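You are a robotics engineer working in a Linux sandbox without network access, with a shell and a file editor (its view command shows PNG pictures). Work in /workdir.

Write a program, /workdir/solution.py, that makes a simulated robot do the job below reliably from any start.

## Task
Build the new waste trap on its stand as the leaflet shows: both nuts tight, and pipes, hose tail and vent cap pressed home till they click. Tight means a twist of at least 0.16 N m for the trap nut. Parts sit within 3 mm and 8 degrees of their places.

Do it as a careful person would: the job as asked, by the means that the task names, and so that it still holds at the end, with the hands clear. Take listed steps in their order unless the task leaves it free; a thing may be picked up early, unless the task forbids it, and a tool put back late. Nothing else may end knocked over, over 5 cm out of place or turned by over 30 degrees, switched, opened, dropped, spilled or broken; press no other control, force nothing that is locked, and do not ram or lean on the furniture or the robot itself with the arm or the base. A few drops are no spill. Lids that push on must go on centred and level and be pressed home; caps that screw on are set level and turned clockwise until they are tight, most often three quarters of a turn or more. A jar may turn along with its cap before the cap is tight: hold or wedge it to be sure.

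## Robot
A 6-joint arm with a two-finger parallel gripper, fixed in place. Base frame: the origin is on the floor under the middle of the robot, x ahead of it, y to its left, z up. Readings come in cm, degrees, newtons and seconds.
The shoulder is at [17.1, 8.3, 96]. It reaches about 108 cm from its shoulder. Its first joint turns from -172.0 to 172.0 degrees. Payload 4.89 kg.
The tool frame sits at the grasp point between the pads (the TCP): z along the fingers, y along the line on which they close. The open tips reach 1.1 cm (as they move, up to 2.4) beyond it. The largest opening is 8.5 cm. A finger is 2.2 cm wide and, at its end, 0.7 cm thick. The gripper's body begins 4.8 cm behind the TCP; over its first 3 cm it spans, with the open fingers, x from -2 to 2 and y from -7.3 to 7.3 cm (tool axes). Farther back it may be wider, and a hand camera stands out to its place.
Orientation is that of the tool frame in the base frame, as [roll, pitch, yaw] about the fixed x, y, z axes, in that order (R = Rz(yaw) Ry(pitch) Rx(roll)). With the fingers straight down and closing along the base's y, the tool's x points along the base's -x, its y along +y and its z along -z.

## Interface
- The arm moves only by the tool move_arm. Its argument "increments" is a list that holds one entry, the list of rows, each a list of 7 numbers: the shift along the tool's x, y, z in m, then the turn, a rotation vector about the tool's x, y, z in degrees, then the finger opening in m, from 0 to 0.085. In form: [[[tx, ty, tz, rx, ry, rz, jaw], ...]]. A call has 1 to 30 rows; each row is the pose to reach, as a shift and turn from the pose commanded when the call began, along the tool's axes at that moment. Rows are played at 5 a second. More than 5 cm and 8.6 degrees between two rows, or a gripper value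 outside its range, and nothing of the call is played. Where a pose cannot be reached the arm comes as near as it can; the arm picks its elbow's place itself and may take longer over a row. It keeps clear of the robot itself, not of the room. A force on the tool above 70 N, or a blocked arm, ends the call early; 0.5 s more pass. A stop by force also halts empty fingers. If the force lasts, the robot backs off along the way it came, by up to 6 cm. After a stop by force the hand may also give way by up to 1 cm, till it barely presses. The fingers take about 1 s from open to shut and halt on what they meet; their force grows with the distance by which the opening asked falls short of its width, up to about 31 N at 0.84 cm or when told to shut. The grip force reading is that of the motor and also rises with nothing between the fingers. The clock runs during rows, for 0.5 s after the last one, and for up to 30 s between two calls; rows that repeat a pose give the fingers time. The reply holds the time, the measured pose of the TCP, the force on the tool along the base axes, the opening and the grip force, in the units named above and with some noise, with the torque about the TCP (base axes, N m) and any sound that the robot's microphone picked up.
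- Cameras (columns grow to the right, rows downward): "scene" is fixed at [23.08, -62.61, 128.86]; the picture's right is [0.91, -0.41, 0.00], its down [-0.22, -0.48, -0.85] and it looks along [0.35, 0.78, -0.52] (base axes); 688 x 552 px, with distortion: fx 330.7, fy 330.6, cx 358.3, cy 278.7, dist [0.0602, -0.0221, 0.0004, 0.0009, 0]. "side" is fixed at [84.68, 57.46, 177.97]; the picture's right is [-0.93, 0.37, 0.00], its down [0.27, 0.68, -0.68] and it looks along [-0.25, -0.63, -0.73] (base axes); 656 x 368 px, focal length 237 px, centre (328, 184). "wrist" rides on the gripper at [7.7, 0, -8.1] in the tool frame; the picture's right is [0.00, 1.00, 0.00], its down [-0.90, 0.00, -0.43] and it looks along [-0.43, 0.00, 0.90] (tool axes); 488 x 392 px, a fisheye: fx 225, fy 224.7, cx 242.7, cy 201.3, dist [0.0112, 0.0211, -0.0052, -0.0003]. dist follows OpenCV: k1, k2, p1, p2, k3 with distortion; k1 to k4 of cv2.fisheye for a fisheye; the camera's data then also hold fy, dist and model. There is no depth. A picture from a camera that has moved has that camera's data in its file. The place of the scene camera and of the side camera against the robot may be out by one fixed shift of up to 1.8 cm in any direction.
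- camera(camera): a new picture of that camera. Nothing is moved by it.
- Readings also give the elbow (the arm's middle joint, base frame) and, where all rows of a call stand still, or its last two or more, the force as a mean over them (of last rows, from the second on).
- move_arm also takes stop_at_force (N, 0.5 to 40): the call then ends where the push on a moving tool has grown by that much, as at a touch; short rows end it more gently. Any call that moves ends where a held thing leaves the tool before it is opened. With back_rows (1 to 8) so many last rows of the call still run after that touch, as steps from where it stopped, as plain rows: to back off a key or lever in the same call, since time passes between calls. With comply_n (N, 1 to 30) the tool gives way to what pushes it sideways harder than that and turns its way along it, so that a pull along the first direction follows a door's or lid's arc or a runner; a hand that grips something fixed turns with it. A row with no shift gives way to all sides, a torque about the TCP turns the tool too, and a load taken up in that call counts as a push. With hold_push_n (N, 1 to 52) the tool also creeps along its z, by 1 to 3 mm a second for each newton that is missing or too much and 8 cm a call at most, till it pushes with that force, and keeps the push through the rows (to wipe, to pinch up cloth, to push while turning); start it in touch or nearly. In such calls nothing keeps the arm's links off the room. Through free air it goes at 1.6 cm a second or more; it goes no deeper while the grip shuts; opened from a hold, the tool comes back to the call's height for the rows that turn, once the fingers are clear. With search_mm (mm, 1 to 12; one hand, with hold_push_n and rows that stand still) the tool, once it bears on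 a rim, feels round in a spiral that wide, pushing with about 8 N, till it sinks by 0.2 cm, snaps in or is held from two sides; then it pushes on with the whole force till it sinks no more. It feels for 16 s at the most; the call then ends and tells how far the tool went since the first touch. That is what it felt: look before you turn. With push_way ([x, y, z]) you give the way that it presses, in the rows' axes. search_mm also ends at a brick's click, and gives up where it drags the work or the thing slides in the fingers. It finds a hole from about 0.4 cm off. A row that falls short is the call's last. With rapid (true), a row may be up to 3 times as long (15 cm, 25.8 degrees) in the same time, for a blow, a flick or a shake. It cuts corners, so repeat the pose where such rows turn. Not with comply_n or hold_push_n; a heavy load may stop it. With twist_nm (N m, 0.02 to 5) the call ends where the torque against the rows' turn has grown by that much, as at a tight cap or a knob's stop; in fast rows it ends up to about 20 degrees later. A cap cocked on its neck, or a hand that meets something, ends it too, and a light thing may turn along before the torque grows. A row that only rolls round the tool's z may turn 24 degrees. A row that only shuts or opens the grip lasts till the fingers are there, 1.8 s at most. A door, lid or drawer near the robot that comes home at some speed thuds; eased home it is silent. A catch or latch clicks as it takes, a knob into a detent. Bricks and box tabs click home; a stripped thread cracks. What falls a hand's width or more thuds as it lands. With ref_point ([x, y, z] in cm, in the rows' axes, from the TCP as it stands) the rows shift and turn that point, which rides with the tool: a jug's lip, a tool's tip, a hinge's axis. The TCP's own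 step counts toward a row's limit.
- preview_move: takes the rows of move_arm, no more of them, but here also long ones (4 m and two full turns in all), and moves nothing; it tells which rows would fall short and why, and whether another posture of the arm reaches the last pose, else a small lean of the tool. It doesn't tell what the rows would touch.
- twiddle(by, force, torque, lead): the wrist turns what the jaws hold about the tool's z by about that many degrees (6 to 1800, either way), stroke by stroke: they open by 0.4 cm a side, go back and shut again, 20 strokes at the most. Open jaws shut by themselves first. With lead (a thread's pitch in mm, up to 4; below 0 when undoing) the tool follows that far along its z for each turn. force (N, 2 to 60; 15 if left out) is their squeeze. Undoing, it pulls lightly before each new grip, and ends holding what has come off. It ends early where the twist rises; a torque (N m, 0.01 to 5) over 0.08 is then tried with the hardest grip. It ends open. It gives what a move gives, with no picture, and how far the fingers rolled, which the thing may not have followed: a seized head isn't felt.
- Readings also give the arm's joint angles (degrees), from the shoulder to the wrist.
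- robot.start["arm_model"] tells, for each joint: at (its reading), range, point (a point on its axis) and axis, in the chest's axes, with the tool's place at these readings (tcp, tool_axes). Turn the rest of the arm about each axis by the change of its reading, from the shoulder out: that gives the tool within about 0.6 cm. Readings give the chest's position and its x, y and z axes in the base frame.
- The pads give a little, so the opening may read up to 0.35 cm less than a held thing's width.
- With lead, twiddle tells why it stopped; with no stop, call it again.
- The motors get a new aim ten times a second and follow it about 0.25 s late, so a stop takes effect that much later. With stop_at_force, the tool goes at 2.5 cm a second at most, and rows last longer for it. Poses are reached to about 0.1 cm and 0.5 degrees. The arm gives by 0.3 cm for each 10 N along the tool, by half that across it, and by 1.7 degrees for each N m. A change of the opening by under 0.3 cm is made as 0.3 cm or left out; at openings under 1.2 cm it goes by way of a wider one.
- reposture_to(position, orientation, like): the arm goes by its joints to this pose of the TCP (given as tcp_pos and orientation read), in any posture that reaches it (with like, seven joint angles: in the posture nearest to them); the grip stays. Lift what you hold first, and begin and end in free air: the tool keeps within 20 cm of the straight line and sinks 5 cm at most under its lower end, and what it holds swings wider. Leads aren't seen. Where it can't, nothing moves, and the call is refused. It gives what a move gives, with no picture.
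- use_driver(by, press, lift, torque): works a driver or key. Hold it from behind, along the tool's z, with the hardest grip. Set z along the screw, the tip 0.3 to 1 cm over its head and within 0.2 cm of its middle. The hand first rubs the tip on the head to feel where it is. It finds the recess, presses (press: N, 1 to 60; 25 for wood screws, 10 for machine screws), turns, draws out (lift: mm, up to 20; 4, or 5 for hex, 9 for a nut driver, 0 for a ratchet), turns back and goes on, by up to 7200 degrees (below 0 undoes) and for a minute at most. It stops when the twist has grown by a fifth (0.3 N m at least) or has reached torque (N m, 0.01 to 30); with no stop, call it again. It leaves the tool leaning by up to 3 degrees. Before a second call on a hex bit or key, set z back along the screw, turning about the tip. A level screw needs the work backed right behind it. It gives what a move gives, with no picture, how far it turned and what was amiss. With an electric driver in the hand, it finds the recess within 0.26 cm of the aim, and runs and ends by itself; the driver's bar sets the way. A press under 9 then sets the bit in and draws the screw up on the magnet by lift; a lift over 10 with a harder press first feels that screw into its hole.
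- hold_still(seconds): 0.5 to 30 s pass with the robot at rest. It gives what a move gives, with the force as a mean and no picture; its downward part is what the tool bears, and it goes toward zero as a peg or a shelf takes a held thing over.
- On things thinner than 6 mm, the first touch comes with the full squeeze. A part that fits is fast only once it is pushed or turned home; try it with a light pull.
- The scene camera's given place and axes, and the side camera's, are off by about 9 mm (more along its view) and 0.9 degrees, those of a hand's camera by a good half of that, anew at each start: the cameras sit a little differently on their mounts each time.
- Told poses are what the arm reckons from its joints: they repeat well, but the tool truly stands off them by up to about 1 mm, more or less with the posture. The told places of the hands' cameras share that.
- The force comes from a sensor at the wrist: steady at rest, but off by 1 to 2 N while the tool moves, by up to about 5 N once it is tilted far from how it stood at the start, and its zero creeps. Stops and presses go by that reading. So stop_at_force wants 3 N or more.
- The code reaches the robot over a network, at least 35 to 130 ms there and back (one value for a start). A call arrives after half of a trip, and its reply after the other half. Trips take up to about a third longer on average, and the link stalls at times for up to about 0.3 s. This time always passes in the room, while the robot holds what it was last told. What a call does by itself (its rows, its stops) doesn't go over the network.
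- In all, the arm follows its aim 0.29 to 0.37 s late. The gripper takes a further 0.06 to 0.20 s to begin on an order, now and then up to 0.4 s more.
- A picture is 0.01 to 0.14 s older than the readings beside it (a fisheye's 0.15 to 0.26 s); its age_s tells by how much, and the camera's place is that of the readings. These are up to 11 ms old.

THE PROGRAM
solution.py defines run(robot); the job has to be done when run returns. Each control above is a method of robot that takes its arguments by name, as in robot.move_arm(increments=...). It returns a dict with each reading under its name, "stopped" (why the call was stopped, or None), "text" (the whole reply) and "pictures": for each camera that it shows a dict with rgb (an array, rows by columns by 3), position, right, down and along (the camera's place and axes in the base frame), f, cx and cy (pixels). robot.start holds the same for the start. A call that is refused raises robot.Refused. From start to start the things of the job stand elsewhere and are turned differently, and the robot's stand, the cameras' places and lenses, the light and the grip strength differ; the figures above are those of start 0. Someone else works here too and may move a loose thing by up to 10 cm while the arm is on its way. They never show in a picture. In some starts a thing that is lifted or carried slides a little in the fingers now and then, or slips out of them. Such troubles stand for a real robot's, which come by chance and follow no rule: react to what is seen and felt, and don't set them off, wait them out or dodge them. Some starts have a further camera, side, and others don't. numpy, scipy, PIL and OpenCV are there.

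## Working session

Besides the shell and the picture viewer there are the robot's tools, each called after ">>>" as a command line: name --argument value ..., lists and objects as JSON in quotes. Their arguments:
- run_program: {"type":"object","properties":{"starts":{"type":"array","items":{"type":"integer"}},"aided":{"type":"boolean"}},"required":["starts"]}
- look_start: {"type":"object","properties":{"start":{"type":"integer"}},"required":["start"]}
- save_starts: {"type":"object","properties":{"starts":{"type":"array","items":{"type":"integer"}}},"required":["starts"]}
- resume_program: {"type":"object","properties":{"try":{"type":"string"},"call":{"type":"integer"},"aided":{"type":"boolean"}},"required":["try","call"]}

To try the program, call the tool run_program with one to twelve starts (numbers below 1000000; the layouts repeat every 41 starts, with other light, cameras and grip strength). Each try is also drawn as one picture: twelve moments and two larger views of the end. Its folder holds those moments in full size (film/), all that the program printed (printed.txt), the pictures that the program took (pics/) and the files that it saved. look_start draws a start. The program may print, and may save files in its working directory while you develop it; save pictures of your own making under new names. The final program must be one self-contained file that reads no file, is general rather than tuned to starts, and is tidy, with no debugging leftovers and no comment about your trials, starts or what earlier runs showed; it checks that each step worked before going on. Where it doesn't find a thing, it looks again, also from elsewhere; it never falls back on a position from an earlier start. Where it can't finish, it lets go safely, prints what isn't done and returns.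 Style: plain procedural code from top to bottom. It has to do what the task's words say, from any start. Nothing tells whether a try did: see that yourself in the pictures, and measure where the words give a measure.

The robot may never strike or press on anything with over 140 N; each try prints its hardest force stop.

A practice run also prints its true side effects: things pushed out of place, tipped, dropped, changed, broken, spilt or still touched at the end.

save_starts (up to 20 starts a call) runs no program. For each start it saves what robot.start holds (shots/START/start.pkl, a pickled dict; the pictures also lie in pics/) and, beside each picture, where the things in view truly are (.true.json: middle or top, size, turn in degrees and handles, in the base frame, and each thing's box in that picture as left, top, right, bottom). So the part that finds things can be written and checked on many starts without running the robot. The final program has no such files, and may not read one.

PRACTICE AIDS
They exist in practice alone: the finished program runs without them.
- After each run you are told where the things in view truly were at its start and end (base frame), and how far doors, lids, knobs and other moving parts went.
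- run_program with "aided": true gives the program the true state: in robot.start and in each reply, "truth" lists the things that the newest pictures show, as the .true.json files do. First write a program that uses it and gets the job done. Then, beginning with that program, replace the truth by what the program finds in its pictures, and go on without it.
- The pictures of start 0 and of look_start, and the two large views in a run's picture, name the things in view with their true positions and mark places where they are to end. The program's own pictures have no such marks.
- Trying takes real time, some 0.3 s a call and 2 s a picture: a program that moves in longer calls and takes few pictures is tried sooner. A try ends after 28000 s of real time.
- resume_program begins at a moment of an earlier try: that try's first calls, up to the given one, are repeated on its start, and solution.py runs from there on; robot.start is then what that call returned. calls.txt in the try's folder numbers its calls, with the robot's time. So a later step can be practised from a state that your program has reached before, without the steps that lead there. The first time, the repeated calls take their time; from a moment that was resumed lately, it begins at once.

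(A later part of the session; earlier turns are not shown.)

```bash
cd /workdir && diff /tmp/final029.py solution.py
```

```text
735c735
<         flat = eye[:2] + (clouds[..., :2] - eye[:2]) * (eye[2] / (eye[2] - clouds[..., 2:]))
---
>         flat = eye[:2] + (clouds[..., :2] - eye[:2]) * (eye[2] / np.maximum(eye[2] - clouds[..., 2:], 0.1))
913a914,973
> def edge_field(view, colour):
>     """Which way the edges in a picture run, as the cosine and sine of the doubled angle. The edges of what is
>     built are left out, and for a vivid colour all that lie away from it."""
>     wanted = cv2.dilate(np.uint8((colour_signs(view)[colour] > 0) | (colour == "plain")), np.ones((5, 5)))
>     for thing in job.built:
>         for pixel in project(view, expected_edges(thing, view, solid_of(without(job.built, thing)))[0]):
>             cv2.circle(wanted, pixel.round().astype(int), 2, 0, -1)
>     field = ((cv2.Sobel(view.rgb, -1, 1, 0) + 1j * cv2.Sobel(view.rgb, -1, 0, 1)) ** 2).sum(2)
>     field *= wanted * (hand_range(view) > 100) / (np.abs(field) + 60 ** 2)
>     return cv2.GaussianBlur(np.dstack([field.real, field.imag]).astype(np.float32), (0, 0), 2)
> 
> 
> def edge_scores(part, middles, view, field):
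>     """For each of the places of its middle, how well a part's edges run with those in a picture."""
>     points, across, outline = (values[::1 + len(values) // 70] for values in expected_edges(part, view, solid_of([])))
>     if not len(points):
>         return np.zeros(len(middles))
>     doubled = (unit(project(view, points + across * 0.01) - project(view, points)) @ [1, 1j]) ** 2
>     found = sample(field, project(view, points - middle_of(part) + middles[:, None])) @ [1, 1j]
>     return (found / doubled).real @ np.where(outline, 1, 0.5) / len(points)
> 
> 
> def guesses_on_trap(name, views, least, most, cell=0.2):
>     """The poses in which a part, set down on top of what is built, best matches the edges in the pictures.
>     Its middle overhangs the side by at least and at most so much."""
>     shape, fields = KINDS[name], [edge_field(view, KINDS[name].colour) for view in views]
>     grid, sky = flat_grid(job.stand.pose[0], 24, 24, cell), job.stand.pose[0] + Z * 1e4
>     tops = sky[2] - ray_lengths(sky, unit(grid - sky).reshape(-1, 3), solid_of(job.built)).reshape(grid.shape[:2])
>     overhang, stride = cv2.distanceTransform(np.uint8(tops < 0), cv2.DIST_L2, 3) * cell, 3 if shape.rolls else 2
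>     cells = np.argwhere(((least <= overhang) & (overhang <= most))[::stride, ::stride]) * stride
>     (turns, _, clouds, _), guesses = rest_shapes(name, True), []
>     for rot, cloud in zip(turns, clouds[:, ::1 + clouds.shape[1] // 200]):
>         under = cells[:, None] + np.round(cloud[:, :2] / cell).astype(int)
>         heights = (tops[under[..., 0], under[..., 1]] - cloud[:, 2]).max(1)
>         middles = np.column_stack([grid[tuple(cells.T)][:, :2], heights])[heights > 0]
>         middles = np.vstack([middles - Z * depth for depth in (0, 0.5, 1)])
>         part = new_thing(name, (middles.mean(0) - rot @ shape.middle, rot))
>         scores = sum(edge_scores(part, middles, view, field) for view, field in zip(views, fields))
>         part.pose, part.score = (middles[scores.argmax()] - rot @ shape.middle, rot), scores.max()
>         guesses.append(part)
>     return sorted(guesses, key=lambda part: -part.score)[:30]
> 
> 
> def find_on_trap(name, views):
>     """The part of that name that the pictures show lying or hanging on what is built, or None.
>     It must not cut into anything, nor be a second sight of its twin."""
>     others, core = surroundings(), skin(KINDS[name].solid, 0.5, 0.13)
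>     twins = [middle_of(twin) for twin in others if twin.name == name]
>     for overhang in [(0, 0.1)] + [(0.1, 1.6)] * (not KINDS[name].rolls):
>         guesses = [settle(part, views, others) for part in guesses_on_trap(name, views, *overhang)]
>         guesses.sort(key=lambda part: -part.merit)
>         guesses += [settle(part, views, others) for guess in guesses[:3] for part in jostled(guess, 0.5, 15)]
>         guesses = [part for part in guesses if rating(part) > 0.77
>                    and distance_to(placed(core, part.pose), others).min() > -0.08
>                    and all(np.linalg.norm(middle_of(part) - twin) > 1.2 for twin in twins)]
>         if guesses:
>             return max(guesses, key=lambda part: part.merit)
>     return None
> 
> 
991,992c1051,1053
< def viewpoints(spot, count, but=None):
<     """Tool poses from which the camera sees the spot closely and from unlike sides."""
---
> def viewpoints(spot, count, but=None, berth=0.0):
>     """Tool poses from which the camera sees the spot closely and from unlike sides.
>     Where it can, the hand keeps a further berth from everything."""
999c1060,1062
<         for pose in itertools.islice(itertools.compress(poses, clearance(poses, 8.5, things) > 2), 1):
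---
>         lacks = np.maximum(2 + berth - clearance(poses, 8.5, things), 0)
>         if lacks.min() <= berth:
>             pose = poses[lacks.argmin()]
1002c1065,1066
<             options.append((pose, sight, np.linalg.norm(sight) * 2 + 60 * np.mean(blocked < np.linalg.norm(sight))))
---
>             cost = np.linalg.norm(sight) * 2 + 60 * np.mean(blocked < np.linalg.norm(sight)) + 10 * lacks.min()
>             options.append((pose, sight, cost))
1245,1246c1309,1311
< def look_at(spot, count=2, but=None):
<     views = [view_from(pose) for pose in viewpoints(spot, count, but)]
---
> def look_at(spot, count=2, but=None, stray=None):
>     """Close pictures of a spot. If a stray part of that name may be anywhere around, the hand leaves room for it."""
>     views = [view_from(pose) for pose in viewpoints(spot, count, but, 0.6 * KINDS[stray].size if stray else 0)]
1355,1366c1420,1424
<     views, others, guesses = look_at(job.stand.pose[0] + Z * 4, 3), surroundings(), []
<     shape, turns, heights = KINDS[name], rest_shapes(name, False)[0], np.arange(18, -1, -0.25)
<     spots = placed(flat_grid(0 * X, 2.4, 12, 1.2).reshape(-1, 3), job.stand.pose)
<     for spot, rot in itertools.product(spots, turns[::1 + len(turns) // 7]):
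<         points = placed(shape.points[::1 + len(shape.points) // 80] - shape.middle, (spot, rot))
<         touching = distance_to(points + Z * heights[:, None, None], job.built).min(1) < 0.15
<         if touching.any():
<             part = new_thing(name, (spot + Z * heights[touching.argmax()] - rot @ shape.middle, rot))
<             guesses.append(settle(part, views, others))
<     core = skin(shape.solid, 0.5, 0.13)
<     guesses = [part for part in guesses if distance_to(placed(core, part.pose), others).min() > -0.08]
<     job.loose += sorted([part for part in guesses if rating(part) > 0.77], key=lambda part: -part.merit)[:1]
---
>     views = look_at(job.stand.pose[0] + Z * 4, 4, stray=name)
>     follow_stand(views)
>     part = find_on_trap(name, views)
>     if part:
>         job.loose.append(part)
1834c1892
<     """After trouble: finds the part that was last handled and checks what is built.
---
>     """After trouble: finds the part that was last handled and only then checks what is built, which it might hide.
1838,1839c1896,1900
<     if part and job.seated is None and any(part is other for other in job.loose):
<         review(look_at(middle_of(part), 3, part), part)
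---
>     if part and job.seated is None:
>         if any(part is other for other in job.loose):
>             review(look_at(middle_of(part), 3, part, stray=part.name), part)
>         if part.name in names_left(job.loose):
>             part = job.handled = locate(part.name, middle_of(part))[0]
```

```bash
cd /workdir && cp solution.py /tmp/final032.py
```

```text
(no output)
```

>>> run_program --starts '[245,246,247,248,249,250,251,252,253,254,255,256]'

```text
start 245: the program ran to its end; ended at 1305 s after 669 calls; force stops 0; side effects: none; picture: runs/032_start245/film.png
truly, at the start (base frame, cm): red seal middle [68.1, 20.6, 76.5], turned -90.0 degrees; red seal middle [68.1, 11.4, 76.5], turned -90.0 degrees; waste gasket middle [68.1, 39.5, 76.5], turned -90.0 degrees; waste bowl middle [97.1, 50.0, 76.5], turned -20.0 degrees; basket strainer middle [65.6, 50.1, 77.0], turned 54.0 degrees; blue check valve middle [73.0, 4.0, 76.4], turned -21.0 degrees; yellow vent float middle [94.3, -21.4, 75.0], turned -90.0 degrees; trap nut middle [64.0, 31.2, 76.1], turned 66.0 degrees; trap nut middle [74.1, -3.9, 76.1], turned 154.0 degrees; inlet pipe middle [78.0, 39.9, 76.8], turned -5.0 degrees; hose tail middle [64.9, -9.5, 76.5], turned -91.0 degrees; outlet tee middle [73.2, -19.8, 77.1], turned -106.0 degrees; vent cap middle [63.4, -2.3, 76.6], turned 58.0 degrees
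truly, at the end (base frame, cm): waste gasket middle [83.1, 20.6, 92.3], turned -92.0 degrees; waste bowl middle [83.0, 20.6, 92.8], turned -9.0 degrees; basket strainer middle [83.1, 20.6, 94.9], turned 55.0 degrees; trap nut middle [83.1, 20.6, 86.0], turned 70.0 degrees; trap nut middle [83.1, 11.4, 86.0], turned 163.0 degrees; inlet pipe middle [83.1, 23.0, 87.6], turned -90.0 degrees; hose tail middle [83.1, 26.8, 92.6], turned 94.0 degrees; outlet tee middle [83.1, 9.9, 88.6], turned -90.0 degrees; vent cap middle [83.1, 11.4, 94.1], turned 58.0 degrees; trap bend stand middle [83.1, 16.0, 80.6], turned -90.0 degrees; teal work board middle [77.6, 16.0, 76.2], turned -90.0 degrees
Trying again: the seal slipped out of the fingers.
The trap is built.

start 246: the program ran to its end; ended at 1140 s after 617 calls; force stops 0; side effects: none; picture: runs/032_start246/film.png
truly, at the start (base frame, cm): red seal middle [58.1, 5.6, 76.5], turned -90.0 degrees; red seal middle [58.1, -3.6, 76.5], turned -90.0 degrees; waste gasket middle [58.1, 24.5, 76.5], turned -90.0 degrees; waste bowl middle [86.7, 32.0, 76.5], turned 82.0 degrees; basket strainer middle [67.6, 36.5, 77.0], turned 170.0 degrees; blue check valve middle [81.0, -38.6, 76.4], turned -13.0 degrees; yellow vent float middle [80.6, -15.4, 76.3], turned -79.0 degrees; trap nut middle [56.1, 15.9, 76.1], turned 111.0 degrees; trap nut middle [56.0, -14.2, 76.1], turned -112.0 degrees; inlet pipe middle [70.6, 21.1, 76.8], turned 178.0 degrees; hose tail middle [68.2, -12.4, 76.5], turned -4.0 degrees; outlet tee middle [57.1, -32.5, 77.1], turned -127.0 degrees; vent cap middle [53.9, -23.1, 76.6], turned 174.0 degrees
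truly, at the end (base frame, cm): waste gasket middle [73.2, 5.6, 92.3], turned -90.0 degrees; waste bowl middle [73.2, 5.6, 92.8], turned -40.0 degrees; basket strainer middle [73.2, 5.6, 94.9], turned 170.0 degrees; trap nut middle [73.1, 5.6, 86.0], turned 117.0 degrees; trap nut middle [73.1, -3.6, 86.0], turned -106.0 degrees; inlet pipe middle [73.1, 7.9, 87.6], turned -90.0 degrees; hose tail middle [73.1, 11.8, 92.6], turned -51.0 degrees; outlet tee middle [73.1, -5.2, 88.6], turned -90.0 degrees; vent cap middle [73.1, -3.6, 94.1], turned 175.0 degrees; trap bend stand middle [73.1, 1.0, 80.6], turned -90.0 degrees; teal work board middle [67.6, 1.0, 76.2], turned -90.0 degrees; waste trap leaflet middle [95.6, -4.6, 87.3], turned -88.0 degrees
Trying again: the hose tail has been moved.
The trap is built.

start 247: the program ran to its end; ended at 1100 s after 609 calls; force stops 0; side effects: none; picture: runs/032_start247/film.png
truly, at the start (base frame, cm): red seal middle [58.1, 15.6, 76.5], turned -90.0 degrees; red seal middle [58.1, 6.4, 76.5], turned -90.0 degrees; waste gasket middle [58.1, 34.5, 76.5], turned -90.0 degrees; waste bowl middle [59.7, 45.6, 77.4], turned -142.0 degrees; basket strainer middle [54.4, 23.7, 77.0], turned -9.0 degrees; blue check valve middle [64.9, 10.0, 76.4], turned -64.0 degrees; yellow vent float middle [74.3, -20.0, 76.3], turned -70.0 degrees; trap nut middle [83.5, 43.3, 75.8], turned -169.0 degrees; trap nut middle [82.4, -18.2, 76.1], turned -67.0 degrees; inlet pipe middle [72.5, 27.3, 76.8], turned -108.0 degrees; hose tail middle [67.4, -12.5, 76.5], turned 25.0 degrees; outlet tee middle [67.3, -5.3, 77.1], turned 7.0 degrees; vent cap middle [65.0, -24.7, 76.6], turned -171.0 degrees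; trap bend stand middle [73.1, 11.0, 80.6], turned -90.0 degrees; teal work board middle [67.6, 11.0, 76.2], turned -90.0 degrees
truly, at the end (base frame, cm): waste gasket middle [73.2, 15.6, 92.3], turned -91.0 degrees; waste bowl middle [73.2, 15.6, 92.8], turned -141.0 degrees; basket strainer middle [73.2, 15.6, 94.9], turned -9.0 degrees; trap nut middle [73.2, 15.6, 86.0], turned 176.0 degrees; trap nut middle [73.1, 6.4, 86.0], turned -62.0 degrees; inlet pipe middle [73.2, 18.0, 87.6], turned -89.0 degrees; hose tail middle [73.1, 21.8, 92.6], turned -44.0 degrees; outlet tee middle [73.2, 4.9, 88.6], turned -89.0 degrees; vent cap middle [73.2, 6.4, 94.2], turned -171.0 degrees; trap bend stand middle [73.2, 11.0, 80.6], turned -90.0 degrees; teal work board middle [67.6, 11.0, 76.2], turned -90.0 degrees
The trap is built.

start 248: the program ran to its end; ended at 1627 s after 848 calls; force stops 0; side effects: none; picture: runs/032_start248/film.png
truly, at the start (base frame, cm): red seal middle [63.1, 0.6, 76.5], turned -90.0 degrees; red seal middle [63.1, -8.6, 76.5], turned -90.0 degrees; waste gasket middle [63.1, 19.5, 76.5], turned -90.0 degrees; waste bowl middle [85.1, 30.9, 77.4], turned -160.0 degrees; basket strainer middle [70.9, 26.6, 77.0], turned 18.0 degrees; blue check valve middle [64.3, -41.7, 76.4], turned -169.0 degrees; yellow vent float middle [66.3, -30.4, 76.3], turned 147.0 degrees; trap nut middle [63.7, 11.5, 76.1], turned 16.0 degrees; trap nut middle [57.6, -26.9, 76.0], turned -6.0 degrees; inlet pipe middle [79.6, 15.5, 79.4], turned -90.0 degrees; hose tail middle [81.7, -32.2, 76.5], turned 128.0 degrees; outlet tee middle [63.0, -17.8, 77.1], turned 115.0 degrees; vent cap middle [89.5, -39.1, 75.7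], turned -89.0 degrees; trap bend stand middle [78.1, -4.0, 80.6], turned -90.0 degrees; teal work board middle [72.6, -4.0, 76.2], turned -90.0 degrees
truly, at the end (base frame, cm): waste gasket middle [78.0, 0.6, 92.3], turned -91.0 degrees; waste bowl middle [78.0, 0.6, 92.8], turned -161.0 degrees; basket strainer middle [78.1, 0.5, 94.9], turned 18.0 degrees; trap nut middle [78.1, 0.6, 86.0], turned 23.0 degrees; trap nut middle [78.1, -8.6, 86.0], turned 5.0 degrees; inlet pipe middle [78.1, 2.9, 87.6], turned -91.0 degrees; hose tail middle [78.2, 6.8, 92.6], turned -126.0 degrees; outlet tee middle [78.1, -10.2, 88.6], turned -90.0 degrees; vent cap middle [78.1, -8.6, 94.1], turned -170.0 degrees; trap bend stand middle [78.1, -4.0, 80.6], turned -90.0 degrees; teal work board middle [72.6, -4.0, 76.2], turned -90.0 degrees
Trying again: the fingers did not close on the hose tail as they should.
Trying again: the hose tail does not sit in its place.
The trap is built.

start 249: the program ran to its end; ended at 1277 s after 685 calls; force stops 0; side effects: none; picture: runs/032_start249/film.png
truly, at the start (base frame, cm): red seal middle [68.1, 10.6, 76.5], turned -90.0 degrees; red seal middle [68.1, 1.4, 76.5], turned -90.0 degrees; waste gasket middle [68.1, 29.5, 76.5], turned -90.0 degrees; waste bowl middle [88.1, 38.6, 77.4], turned 137.0 degrees; basket strainer middle [76.6, 34.0, 77.0], turned 80.0 degrees; blue check valve middle [68.8, -7.2, 76.4], turned 73.0 degrees; yellow vent float middle [88.0, -10.4, 76.3], turned 143.0 degrees; trap nut middle [68.8, 19.6, 76.1], turned -95.0 degrees; trap nut middle [89.7, -16.5, 76.1], turned 171.0 degrees; inlet pipe middle [86.6, 24.0, 76.8], turned 69.0 degrees; hose tail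 middle [77.4, -8.5, 76.5], turned -92.0 degrees; outlet tee middle [65.9, -24.5, 77.1], turned -113.0 degrees; vent cap middle [84.2, -32.9, 76.6], turned 143.0 degrees
truly, at the end (base frame, cm): red seal middle [83.1, 10.6, 86.1], turned -90.0 degrees; red seal middle [83.1, 1.4, 86.1], turned -88.0 degrees; waste gasket middle [83.1, 10.6, 92.3], turned -90.0 degrees; waste bowl middle [83.1, 10.6, 92.8], turned 137.0 degrees; basket strainer middle [83.1, 10.5, 94.9], turned 80.0 degrees; yellow vent float middle [83.0, 1.4, 93.7], turned 174.0 degrees; trap nut middle [83.1, 10.6, 86.0], turned -87.0 degrees; trap nut middle [83.1, 1.4, 86.0], turned 175.0 degrees; inlet pipe middle [83.1, 13.0, 87.6], turned -90.0 degrees; hose tail middle [83.1, 16.8, 92.6], turned 109.0 degrees; outlet tee middle [83.1, -0.1, 88.6], turned -90.0 degrees; vent cap middle [83.1, 1.4, 94.1], turned 151.0 degrees; trap bend stand middle [83.1, 6.0, 80.6], turned -90.0 degrees; teal work board middle [77.6, 6.0, 76.2], turned -90.0 degrees
Trying again: a pose is out of reach.
Trying again: a pose is out of reach.
Trying again: the fingers did not close on the vent float as they should.
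The trap is built.

start 250: the program ran to its end; ended at 1187 s after 625 calls; force stops 0; side effects: none; picture: runs/032_start250/film.png
truly, at the start (base frame, cm): red seal middle [53.1, 10.6, 76.5], turned -90.0 degrees; red seal middle [53.1, 1.4, 76.5], turned -90.0 degrees; waste gasket middle [53.1, 29.5, 76.5], turned -90.0 degrees; waste bowl middle [63.1, 40.7, 77.4], turned 23.0 degrees; basket strainer middle [52.2, 40.0, 77.0], turned -164.0 degrees; blue check valve middle [47.1, 3.8, 75.4], turned 163.0 degrees; yellow vent float middle [52.7, -28.9, 76.3], turned 116.0 degrees; trap nut middle [54.6, 18.9, 76.1], turned -50.0 degrees; trap nut middle [47.6, -14.7, 76.0], turned -31.0 degrees; inlet pipe middle [63.3, 30.7, 76.8], turned -175.0 degrees; hose tail middle [56.9, -11.6, 76.5], turned -111.0 degrees; outlet tee middle [62.6, -10.3, 77.1], turned 129.0 degrees; vent cap middle [75.9, -18.5, 76.6], turned 144.0 degrees; trap bend stand middle [68.1, 6.0, 80.6], turned -90.0 degrees; teal work board middle [62.6, 6.0, 76.2], turned -90.0 degrees
truly, at the end (base frame, cm): red seal middle [68.0, 10.7, 86.1], turned -90.0 degrees; red seal middle [68.1, 1.5, 86.1], turned -89.0 degrees; waste gasket middle [67.9, 10.7, 92.3], turned -90.0 degrees; waste bowl middle [68.0, 10.7, 92.8], turned 23.0 degrees; basket strainer middle [68.0, 10.7, 94.9], turned -164.0 degrees; trap nut middle [68.0, 10.6, 86.0], turned -43.0 degrees; trap nut middle [68.1, 1.4, 86.0], turned -26.0 degrees; inlet pipe middle [68.0, 13.0, 87.6], turned -90.0 degrees; hose tail middle [68.0, 16.8, 92.6], turned 67.0 degrees; outlet tee middle [68.1, -0.1, 88.6], turned -91.0 degrees; vent cap middle [68.1, 1.4, 94.1], turned 144.0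 degrees; trap bend stand middle [68.1, 6.0, 80.6], turned -90.0 degrees; teal work board middle [62.6, 6.0, 76.2], turned -90.0 degrees
The trap is built.

start 251: the program ran to its end; ended at 1210 s after 650 calls; force stops 0; side effects: none; picture: runs/032_start251/film.png
truly, at the start (base frame, cm): red seal middle [58.1, 10.6, 76.5], turned -90.0 degrees; red seal middle [58.1, 1.4, 76.5], turned -90.0 degrees; waste gasket middle [58.1, 29.5, 76.5], turned -90.0 degrees; waste bowl middle [81.9, 38.9, 77.4], turned -75.0 degrees; basket strainer middle [58.4, 36.7, 77.0], turned -22.0 degrees; blue check valve middle [51.2, 13.3, 74.6], turned 89.0 degrees; yellow vent float middle [55.7, -31.0, 76.3], turned -21.0 degrees; trap nut middle [56.7, 21.8, 76.1], turned 10.0 degrees; trap nut middle [53.9, -9.2, 76.1], turned 144.0 degrees; inlet pipe middle [74.0, 25.7, 76.8], turned 167.0 degrees; hose tail middle [66.3, -18.7, 76.5], turned -16.0 degrees; outlet tee middle [64.5, -24.9, 77.1], turned 146.0 degrees; vent cap middle [67.3, -12.8, 76.6], turned 13.0 degrees
truly, at the end (base frame, cm): waste gasket middle [73.1, 10.6, 92.4], turned -91.0 degrees; waste bowl middle [73.1, 10.5, 92.9], turned -76.0 degrees; basket strainer middle [73.1, 10.5, 95.0], turned -22.0 degrees; trap nut middle [73.1, 10.6, 86.0], turned 15.0 degrees; trap nut middle [73.1, 1.4, 86.0], turned 151.0 degrees; inlet pipe middle [73.1, 12.9, 87.7], turned -90.0 degrees; hose tail middle [73.1, 16.8, 92.7], turned 139.0 degrees; outlet tee middle [73.0, -0.1, 88.6], turned -91.0 degrees; vent cap middle [73.1, 1.4, 94.1], turned 13.0 degrees; trap bend stand middle [73.1, 6.0, 80.6], turned -90.0 degrees; teal work board middle [67.6, 6.0, 76.2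], turned -90.0 degrees
Trying again: the outlet tee has been moved.
The trap is built.

start 252: the program ran to its end; ended at 1106 s after 605 calls; force stops 0; side effects: none; picture: runs/032_start252/film.png
truly, at the start (base frame, cm): red seal middle [53.1, 15.6, 76.5], turned -90.0 degrees; red seal middle [53.1, 6.4, 76.5], turned -90.0 degrees; waste gasket middle [53.1, 34.5, 76.5], turned -90.0 degrees; waste bowl middle [68.6, 44.5, 77.4], turned -90.0 degrees; basket strainer middle [58.4, 45.9, 77.0], turned -64.0 degrees; blue check valve middle [63.7, -20.8, 76.4], turned -174.0 degrees; yellow vent float middle [58.8, -5.0, 76.3], turned -179.0 degrees; trap nut middle [60.9, 34.1, 76.1], turned -25.0 degrees; trap nut middle [53.1, -3.2, 76.1], turned -90.0 degrees; inlet pipe middle [70.8, 29.4, 76.8], turned 100.0 degrees; hose tail middle [86.4, -24.6, 75.5], turned -84.0 degrees; outlet tee middle [60.3, -12.0, 77.1], turned -87.0 degrees; vent cap middle [66.0, -25.5, 76.6], turned 66.0 degrees; trap bend stand middle [68.1, 11.0, 80.6], turned -90.0 degrees; teal work board middle [62.6, 11.0, 76.2], turned -90.0 degrees; waste trap leaflet middle [91.8, 9.2, 87.3], turned -99.0 degrees
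truly, at the end (base frame, cm): red seal middle [68.1, 15.6, 86.1], turned -88.0 degrees; red seal middle [68.1, 6.4, 86.1], turned -89.0 degrees; waste gasket middle [68.1, 15.6, 92.3], turned -89.0 degrees; waste bowl middle [68.1, 15.6, 92.8], turned -90.0 degrees; basket strainer middle [68.1, 15.6, 94.9], turned -64.0 degrees; yellow vent float middle [68.1, 6.4, 93.7], turned -180.0 degrees; trap nut middle [68.1, 15.6, 86.0], turned -25.0 degrees; trap nut middle [68.1, 6.4, 86.0], turned -80.0 degrees; inlet pipe middle [68.1, 17.9, 87.6], turned -89.0 degrees; hose tail middle [68.0, 21.8, 92.6], turned -4.0 degrees; outlet tee middle [68.2, 4.8, 88.6], turned -89.0 degrees; vent cap middle [68.1, 6.4, 94.1], turned 76.0 degrees; trap bend stand middle [68.1, 11.0, 80.6], turned -90.0 degrees; teal work board middle [62.6, 11.0, 76.2], turned -90.0 degrees
The trap is built.

start 253: the program ran to its end; ended at 1579 s after 817 calls; force stops 0; side effects: none; picture: runs/032_start253/film.png
truly, at the start (base frame, cm): red seal middle [68.1, 10.6, 76.5], turned -90.0 degrees; red seal middle [68.1, 1.4, 76.5], turned -90.0 degrees; waste gasket middle [68.1, 29.5, 76.5], turned -90.0 degrees; waste bowl middle [88.1, 40.8, 77.4], turned -101.0 degrees; basket strainer middle [70.2, 20.4, 77.0], turned -135.0 degrees; blue check valve middle [90.1, -31.3, 76.4], turned -40.0 degrees; yellow vent float middle [74.7, -17.2, 76.3], turned -74.0 degrees; trap nut middle [91.1, 24.7, 76.1], turned 0.0 degrees; trap nut middle [90.7, -23.3, 76.1], turned -115.0 degrees; inlet pipe middle [77.6, 28.6, 76.8], turned 5.0 degrees; hose tail middle [61.6, -13.5, 75.8], turned 96.0 degrees; outlet tee middle [81.4, -18.5, 77.1], turned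 -105.0 degrees; vent cap middle [94.7, 1.2, 75.7], turned 87.0 degrees
truly, at the end (base frame, cm): red seal middle [83.1, 10.6, 86.1], turned -88.0 degrees; red seal middle [83.1, 1.4, 86.1], turned -90.0 degrees; waste gasket middle [83.0, 10.5, 92.3], turned -90.0 degrees; waste bowl middle [83.1, 10.5, 92.8], turned -101.0 degrees; basket strainer middle [83.1, 10.5, 94.9], turned -135.0 degrees; trap nut middle [83.1, 10.6, 86.0], turned 7.0 degrees; trap nut middle [83.1, 1.4, 86.0], turned -109.0 degrees; inlet pipe middle [83.0, 12.9, 87.6], turned -89.0 degrees; hose tail middle [83.0, 16.7, 92.6], turned 153.0 degrees; outlet tee middle [83.1, -0.2, 88.6], turned -90.0 degrees; vent cap middle [83.1, 1.4, 94.1], turned -23.0 degrees; trap bend stand middle [83.1, 6.0, 80.6], turned -90.0 degrees; teal work board middle [77.6, 6.0, 76.2], turned -90.0 degrees
The trap is built.

start 254: the program ran to its end; ended at 1108 s after 581 calls; force stops 0; side effects: none; picture: runs/032_start254/film.png
truly, at the start (base frame, cm): red seal middle [58.1, 10.6, 76.5], turned -90.0 degrees; red seal middle [58.1, 1.4, 76.5], turned -90.0 degrees; waste gasket middle [58.1, 29.5, 76.5], turned -90.0 degrees; waste bowl middle [81.6, 41.2, 77.4], turned 28.0 degrees; basket strainer middle [66.2, 35.0, 77.0], turned -10.0 degrees; blue check valve middle [73.3, -7.6, 76.4], turned -93.0 degrees; yellow vent float middle [85.0, -25.3, 75.0], turned -86.0 degrees; trap nut middle [53.3, 39.9, 76.1], turned 30.0 degrees; trap nut middle [54.8, -23.5, 76.1], turned -158.0 degrees; inlet pipe middle [72.7, 23.8, 76.8], turned -149.0 degrees; hose tail middle [65.9, -15.4, 76.5], turned 7.0 degrees; outlet tee middle [80.2, -17.6, 77.1], turned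 -53.0 degrees; vent cap middle [79.0, -35.2, 76.6], turned -169.0 degrees
truly, at the end (base frame, cm): red seal middle [73.1, 10.7, 86.1], turned -88.0 degrees; red seal middle [73.2, 1.5, 86.1], turned -88.0 degrees; waste gasket middle [73.1, 10.6, 92.3], turned -92.0 degrees; waste bowl middle [73.1, 10.7, 92.8], turned 28.0 degrees; basket strainer middle [73.2, 10.6, 94.9], turned -3.0 degrees; yellow vent float middle [73.1, 1.5, 93.7], turned 94.0 degrees; trap nut middle [73.1, 10.6, 86.0], turned 35.0 degrees; trap nut middle [73.1, 1.4, 86.0], turned -154.0 degrees; inlet pipe middle [73.1, 13.0, 87.6], turned -90.0 degrees; hose tail middle [73.2, 16.8, 92.6], turned -47.0 degrees; outlet tee middle [73.2, -0.1, 88.6], turned -89.0 degrees; vent cap middle [73.1, 1.4, 94.2], turned -162.0 degrees; trap bend stand middle [73.1, 6.0, 80.6], turned -90.0 degrees; teal work board middle [67.6, 6.0, 76.2], turned -90.0 degrees
The trap is built.

start 255: the program ran to its end; ended at 1597 s after 803 calls; force stops 0; side effects: none; picture: runs/032_start255/film.png
truly, at the start (base frame, cm): red seal middle [63.1, 0.6, 76.5], turned -90.0 degrees; red seal middle [63.1, -8.6, 76.5], turned -90.0 degrees; waste gasket middle [63.1, 19.5, 76.5], turned -90.0 degrees; waste bowl middle [85.8, 30.0, 77.4], turned -156.0 degrees; basket strainer middle [61.5, 28.5, 77.0], turned -79.0 degrees; blue check valve middle [83.6, -16.6, 76.4], turned 154.0 degrees; yellow vent float middle [63.5, -39.0, 76.3], turned -71.0 degrees; trap nut middle [65.6, 10.5, 76.1], turned -113.0 degrees; trap nut middle [71.3, -22.3, 76.1], turned 27.0 degrees; inlet pipe middle [75.9, 17.9, 76.8], turned 158.0 degrees; hose tail middle [74.7, -42.7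, 76.5], turned -25.0 degrees; outlet tee middle [90.1, -31.9, 76.4], turned -38.0 degrees; vent cap middle [86.5, -41.4, 76.6], turned -19.0 degrees
truly, at the end (base frame, cm): waste gasket middle [78.1, 0.6, 92.3], turned -84.0 degrees; waste bowl middle [78.1, 0.6, 92.8], turned -157.0 degrees; basket strainer middle [78.1, 0.5, 94.9], turned -109.0 degrees; trap nut middle [78.1, 0.6, 86.0], turned -107.0 degrees; trap nut middle [78.1, -8.6, 86.0], turned 35.0 degrees; inlet pipe middle [78.1, 2.9, 87.6], turned -89.0 degrees; hose tail middle [78.0, 6.8, 92.6], turned 138.0 degrees; outlet tee middle [78.1, -10.2, 88.6], turned -91.0 degrees; vent cap middle [78.1, -8.6, 94.1], turned -20.0 degrees; trap bend stand middle [78.1, -4.0, 80.6], turned -90.0 degrees; teal work board middle [72.6, -4.0, 76.2], turned -90.0 degrees
Trying again: the inlet pipe does not go into its place.
Trying again: the strainer slipped out of the fingers.
The trap is built.

start 256: the program ran to its end; ended at 1185 s after 636 calls; force stops 0; side effects: none; picture: runs/032_start256/film.png
truly, at the start (base frame, cm): red seal middle [53.1, 5.6, 76.5], turned -90.0 degrees; red seal middle [53.1, -3.6, 76.5], turned -90.0 degrees; waste gasket middle [53.1, 24.5, 76.5], turned -90.0 degrees; waste bowl middle [71.9, 36.5, 77.4], turned 158.0 degrees; basket strainer middle [76.6, 25.7, 77.0], turned 95.0 degrees; blue check valve middle [58.6, -25.2, 76.4], turned -167.0 degrees; yellow vent float middle [65.2, -28.0, 76.3], turned -52.0 degrees; trap nut middle [53.1, 15.3, 76.1], turned -90.0 degrees; trap nut middle [63.5, -16.3, 76.1], turned -149.0 degrees; inlet pipe middle [60.2, 26.7, 76.8], turned -84.0 degrees; hose tail middle [76.6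, -31.6, 76.5], turned 33.0 degrees; outlet tee middle [77.9, -23.8, 76.8], turned 18.0 degrees; vent cap middle [53.4, -33.9, 76.6], turned -63.0 degrees; trap bend stand middle [68.1, 1.0, 80.6], turned -90.0 degrees; teal work board middle [62.6, 1.0, 76.2], turned -90.0 degrees; waste trap leaflet middle [94.6, -1.8, 87.3], turned -82.0 degrees
truly, at the end (base frame, cm): red seal middle [69.3, 5.6, 86.1], turned -95.0 degrees; red seal middle [68.6, -3.5, 86.1], turned -95.0 degrees; waste gasket middle [69.3, 5.6, 92.3], turned -96.0 degrees; waste bowl middle [69.3, 5.6, 92.9], turned 153.0 degrees; basket strainer middle [69.4, 5.5, 94.9], turned 90.0 degrees; yellow vent float middle [68.6, -3.5, 93.7], turned -59.0 degrees; trap nut middle [69.3, 5.7, 86.0], turned -85.0 degrees; trap nut middle [68.6, -3.5, 86.0], turned -145.0 degrees; inlet pipe middle [69.6, 8.0, 87.6], turned -96.0 degrees; hose tail middle [69.9, 11.8, 92.6], turned -69.0 degrees; outlet tee middle [68.5, -5.1, 88.6], turned -94.0 degrees; vent cap middle [68.6, -3.5, 94.1], turned -69.0 degrees; trap bend stand middle [68.9, 1.1, 80.6], turned -95.0 degrees; teal work board middle [62.6, 1.0, 76.2], turned -90.0 degrees
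The trap is built.
```

```bash
cd /workdir && ls runs/032_start256 && ls runs/032_start256/film | head -20 && wc -l runs/032_start256/calls.txt && head -5 runs/032_start256/calls.txt | cut -c1-250; cat dev/replay.py | head -60
```

```text
calls.txt
film
film.png
pics
printed.txt
solution.py
00_0s.png
01_38s.png
02_91s.png
03_132s.png
04_186s.png
05_267s.png
06_422s.png
07_590s.png
08_773s.png
09_906s.png
10_1067s.png
11_1185s.png
636 runs/032_start256/calls.txt
1 1.9 s move_arm
2 1.9 s camera
3 5.6 s move_arm
4 5.6 s camera
5 9.3 s move_arm
# replay.py: rebuilds the state of a run of the final build from its pictures
exec(open('/workdir/dev/load.py').read())
import json
MOUNT=None
def pic(run,n,opening=8.5):
    global MOUNT
    f=f'/workdir/runs/{run}/pics/{n:03d}_wrist'
    p=json.load(open(f+'.json')); p['rgb']=cv2.imread(f+'.png')[:,:,::-1].copy()
    v=view_of(p,None,opening)
    v.tool=compose(v.told,invert((np.array([7.7,0,-8.1]),Rotation.from_matrix(np.array([[0,1,0],[-.901,0,-.434],[-.434,0,.901]]).T).as_matrix())))
    return v
def learn(run):
    global take_view, go, travel, set_jaw
    ns=sorted(int(f.split('/')[-1][:3]) for f in glob.glob(f'/workdir/runs/{run}/pics/*_wrist.png'))[1:]
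    it=iter(ns); first=pic(run,0)
    p0=json.load(open(f'/workdir/runs/{run}/pics/000_wrist.json')); p0['rgb']=first.rgb
    def tv():
        v=pic(run,next(it)); job.pose=v.tool; return v
    take_view=tv; go=travel=set_jaw=lambda *a,**k:None
    vars(job).update(robot=SimpleNamespace(start={'pictures':{'wrist':p0}}), board=None, leaflet=None, built=[], loose=[], held=None, handled=None, seated=None,
                     misses=[], threaded=False, clicks=0, snaps=0, in_doubt=False, searches=0, troubles=0, jaw=8.5, width=8.5, pose=first.tool,
                     camera_error=(np.zeros(3), np.eye(3)), tints=[(-0.39, -0.03), (0.22, -0.42)], bare_bench=[])
    learn_the_bench()
    print('next picture', next(it))
```

View /workdir/runs/032_start256/film.png

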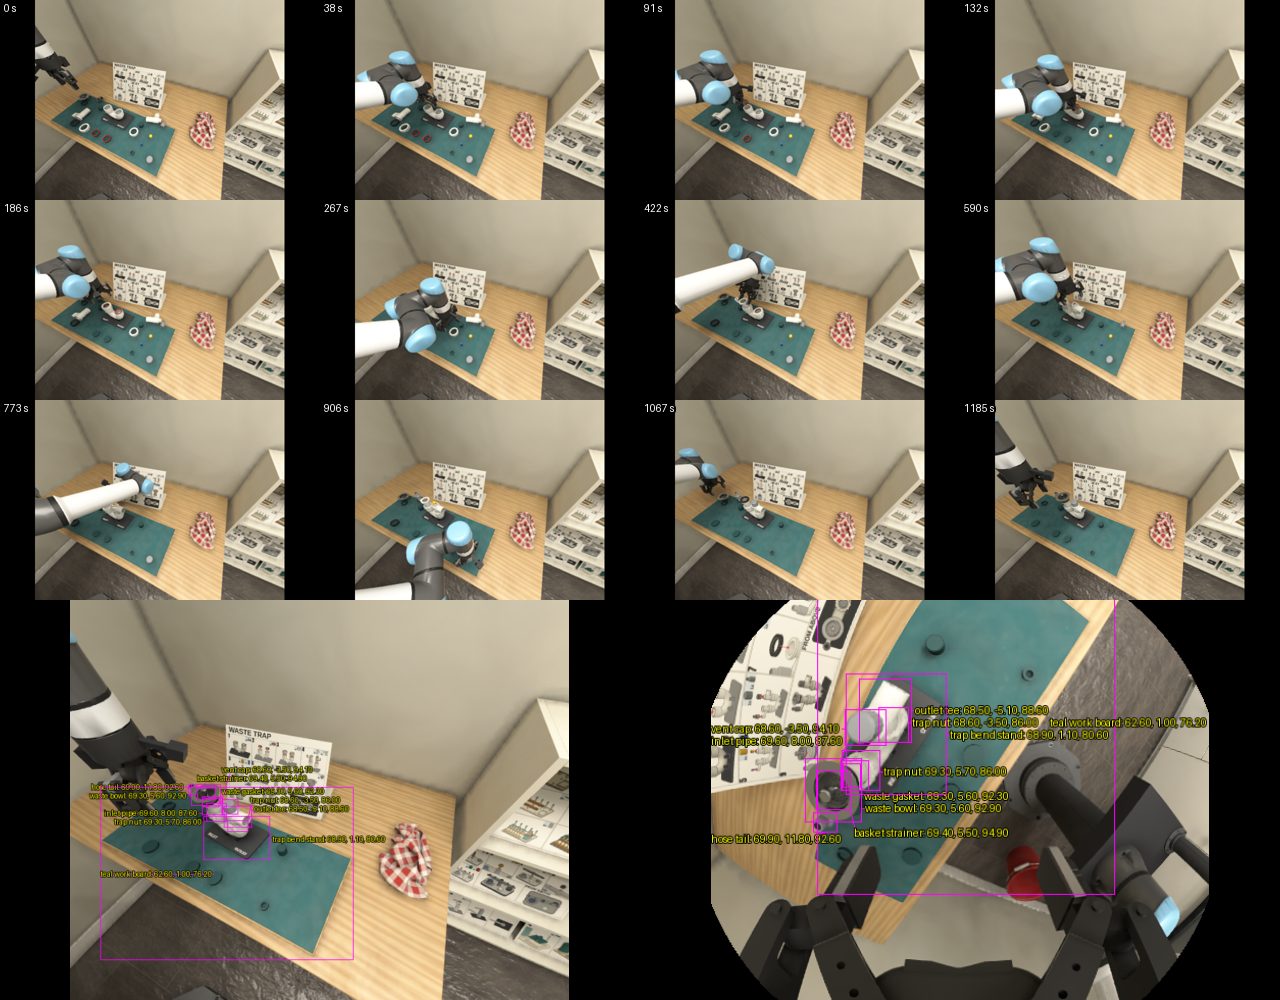

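```bash
cd /workdir && cat > /tmp/chk032.py <<'E'
import numpy as np
D={
245:dict(stand=(83.1,16.0,-90),gasket=(83.1,20.6,92.3),bowl=(83.0,20.6,92.8),strainer=(83.1,20.6,94.9),n1=(83.1,20.6,86),n2=(83.1,11.4,86),inlet=(83.1,23.0,87.6),tail=(83.1,26.8,92.6),tee=(83.1,9.9,88.6),cap=(83.1,11.4,94.1),yaw=(-90,-90)),
246:dict(stand=(73.1,1.0,-90),gasket=(73.2,5.6,92.3),bowl=(73.2,5.6,92.8),strainer=(73.2,5.6,94.9),n1=(73.1,5.6,86),n2=(73.1,-3.6,86),inlet=(73.1,7.9,87.6),tail=(73.1,11.8,92.6),tee=(73.1,-5.2,88.6),cap=(73.1,-3.6,94.1),yaw=(-90,-90)),
247:dict(stand=(73.2,11.0,-90),gasket=(73.2,15.6,92.3),bowl=(73.2,15.6,92.8),strainer=(73.2,15.6,94.9),n1=(73.2,15.6,86),n2=(73.1,6.4,86),inlet=(73.2,18.0,87.6),tail=(73.1,21.8,92.6),tee=(73.2,4.9,88.6),cap=(73.2,6.4,94.2),yaw=(-89,-89)),
248:dict(stand=(78.1,-4.0,-90),gasket=(78.0,.6,92.3),bowl=(78.0,.6,92.8),strainer=(78.1,.5,94.9),n1=(78.1,.6,86),n2=(78.1,-8.6,86),inlet=(78.1,2.9,87.6),tail=(78.2,6.8,92.6),tee=(78.1,-10.2,88.6),cap=(78.1,-8.6,94.1),yaw=(-91,-90)),
249:dict(stand=(83.1,6.0,-90),gasket=(83.1,10.6,92.3),bowl=(83.1,10.6,92.8),strainer=(83.1,10.5,94.9),n1=(83.1,10.6,86),n2=(83.1,1.4,86),inlet=(83.1,13.0,87.6),tail=(83.1,16.8,92.6),tee=(83.1,-.1,88.6),cap=(83.1,1.4,94.1),yaw=(-90,-90)),
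250:dict(stand=(68.1,6.0,-90),gasket=(67.9,10.7,92.3),bowl=(68.0,10.7,92.8),strainer=(68.0,10.7,94.9),n1=(68.0,10.6,86),n2=(68.1,1.4,86),inlet=(68.0,13.0,87.6),tail=(68.0,16.8,92.6),tee=(68.1,-.1,88.6),cap=(68.1,1.4,94.1),yaw=(-90,-91)),
251:dict(stand=(73.1,6.0,-90),gasket=(73.1,10.6,92.4),bowl=(73.1,10.5,92.9),strainer=(73.1,10.5,95.0),n1=(73.1,10.6,86),n2=(73.1,1.4,86),inlet=(73.1,12.9,87.7),tail=(73.1,16.8,92.7),tee=(73.0,-.1,88.6),cap=(73.1,1.4,94.1),yaw=(-90,-91)),
252:dict(stand=(68.1,11.0,-90),gasket=(68.1,15.6,92.3),bowl=(68.1,15.6,92.8),strainer=(68.1,15.6,94.9),n1=(68.1,15.6,86),n2=(68.1,6.4,86),inlet=(68.1,17.9,87.6),tail=(68.0,21.8,92.6),tee=(68.2,4.8,88.6),cap=(68.1,6.4,94.1),yaw=(-89,-89)),
253:dict(stand=(83.1,6.0,-90),gasket=(83.0,10.5,92.3),bowl=(83.1,10.5,92.8),strainer=(83.1,10.5,94.9),n1=(83.1,10.6,86),n2=(83.1,1.4,86),inlet=(83.0,12.9,87.6),tail=(83.0,16.7,92.6),tee=(83.1,-.2,88.6),cap=(83.1,1.4,94.1),yaw=(-89,-90)),
254:dict(stand=(73.1,6.0,-90),gasket=(73.1,10.6,92.3),bowl=(73.1,10.7,92.8),strainer=(73.2,10.6,94.9),n1=(73.1,10.6,86),n2=(73.1,1.4,86),inlet=(73.1,13.0,87.6),tail=(73.2,16.8,92.6),tee=(73.2,-.1,88.6),cap=(73.1,1.4,94.2),yaw=(-90,-89)),
255:dict(stand=(78.1,-4.0,-90),gasket=(78.1,.6,92.3),bowl=(78.1,.6,92.8),strainer=(78.1,.5,94.9),n1=(78.1,.6,86),n2=(78.1,-8.6,86),inlet=(78.1,2.9,87.6),tail=(78.0,6.8,92.6),tee=(78.1,-10.2,88.6),cap=(78.1,-8.6,94.1),yaw=(-89,-91)),
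256:dict(stand=(68.9,1.1,-95),gasket=(69.3,5.6,92.3),bowl=(69.3,5.6,92.9),strainer=(69.4,5.5,94.9),n1=(69.3,5.7,86),n2=(68.6,-3.5,86),inlet=(69.6,8.0,87.6),tail=(69.9,11.8,92.6),tee=(68.5,-5.1,88.6),cap=(68.6,-3.5,94.1),yaw=(-96,-94)),
}
N=dict(gasket=(4.6,92.3),bowl=(4.6,92.83),strainer=(4.6,94.9),n1=(4.6,86),n2=(-4.6,86),inlet=(6.95,87.6),tail=(10.8,92.6),tee=(-6.15,88.6),cap=(-4.6,94.13))
for s,d in D.items():
    x,y,a=d['stand']; u=-np.array([np.cos(np.radians(a)),np.sin(np.radians(a))])
    e={k:np.linalg.norm(np.array(d[k])-[x+u[0]*o,y+u[1]*o,z])*10 for k,(o,z) in N.items()}
    k=max(e,key=e.get); print(s,'worst %s %.1f mm'%(k,e[k]),'pipe yaw err',[v-a for v in d['yaw']])
E
python3 /tmp/chk032.py; for s in 245 256; do ls runs/032_start$s/pics | grep -c wrist.png; done; cat dev/mont.py
```

```text
245 worst bowl 1.0 mm pipe yaw err [0, 0]
246 worst bowl 1.0 mm pipe yaw err [0, 0]
247 worst n2 1.0 mm pipe yaw err [1, 1]
248 worst bowl 1.0 mm pipe yaw err [-1, 0]
249 worst strainer 1.0 mm pipe yaw err [0, 0]
250 worst gasket 2.2 mm pipe yaw err [0, -1]
251 worst strainer 1.4 mm pipe yaw err [0, -1]
252 worst tee 1.1 mm pipe yaw err [1, 1]
253 worst tail 1.4 mm pipe yaw err [1, 0]
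254 worst tee 1.1 mm pipe yaw err [0, 1]
255 worst strainer 1.0 mm pipe yaw err [1, -1]
256 worst strainer 2.1 mm pipe yaw err [-1, 1]
191
191
import sys,cv2,numpy as np
# usage: mont.py out cols scale [crop x0,y0,x1,y1|-] files...
out,cols,sc,crop=sys.argv[1],int(sys.argv[2]),float(sys.argv[3]),sys.argv[4]
ims=[]
for f in sys.argv[5:]:
    im=cv2.imread(f)
    if im is None: continue
    if crop!='-':
        x0,y0,x1,y1=map(int,crop.split(',')); im=im[y0:y1,x0:x1]
    im=cv2.resize(im,None,fx=sc,fy=sc,interpolation=cv2.INTER_CUBIC if sc>1 else cv2.INTER_AREA)
    cv2.putText(im,f.split('/')[-1][:-4],(3,12),0,0.42,(0,255,255),1); ims.append(im)
h=max(i.shape[0] for i in ims); w=max(i.shape[1] for i in ims)
ims=[cv2.copyMakeBorder(i,0,h-i.shape[0],0,w-i.shape[1],0) for i in ims]
while len(ims)%cols: ims.append(np.zeros_like(ims[0]))
cv2.imwrite(out,np.vstack([np.hstack(ims[i:i+cols]) for i in range(0,len(ims),cols)]))
```

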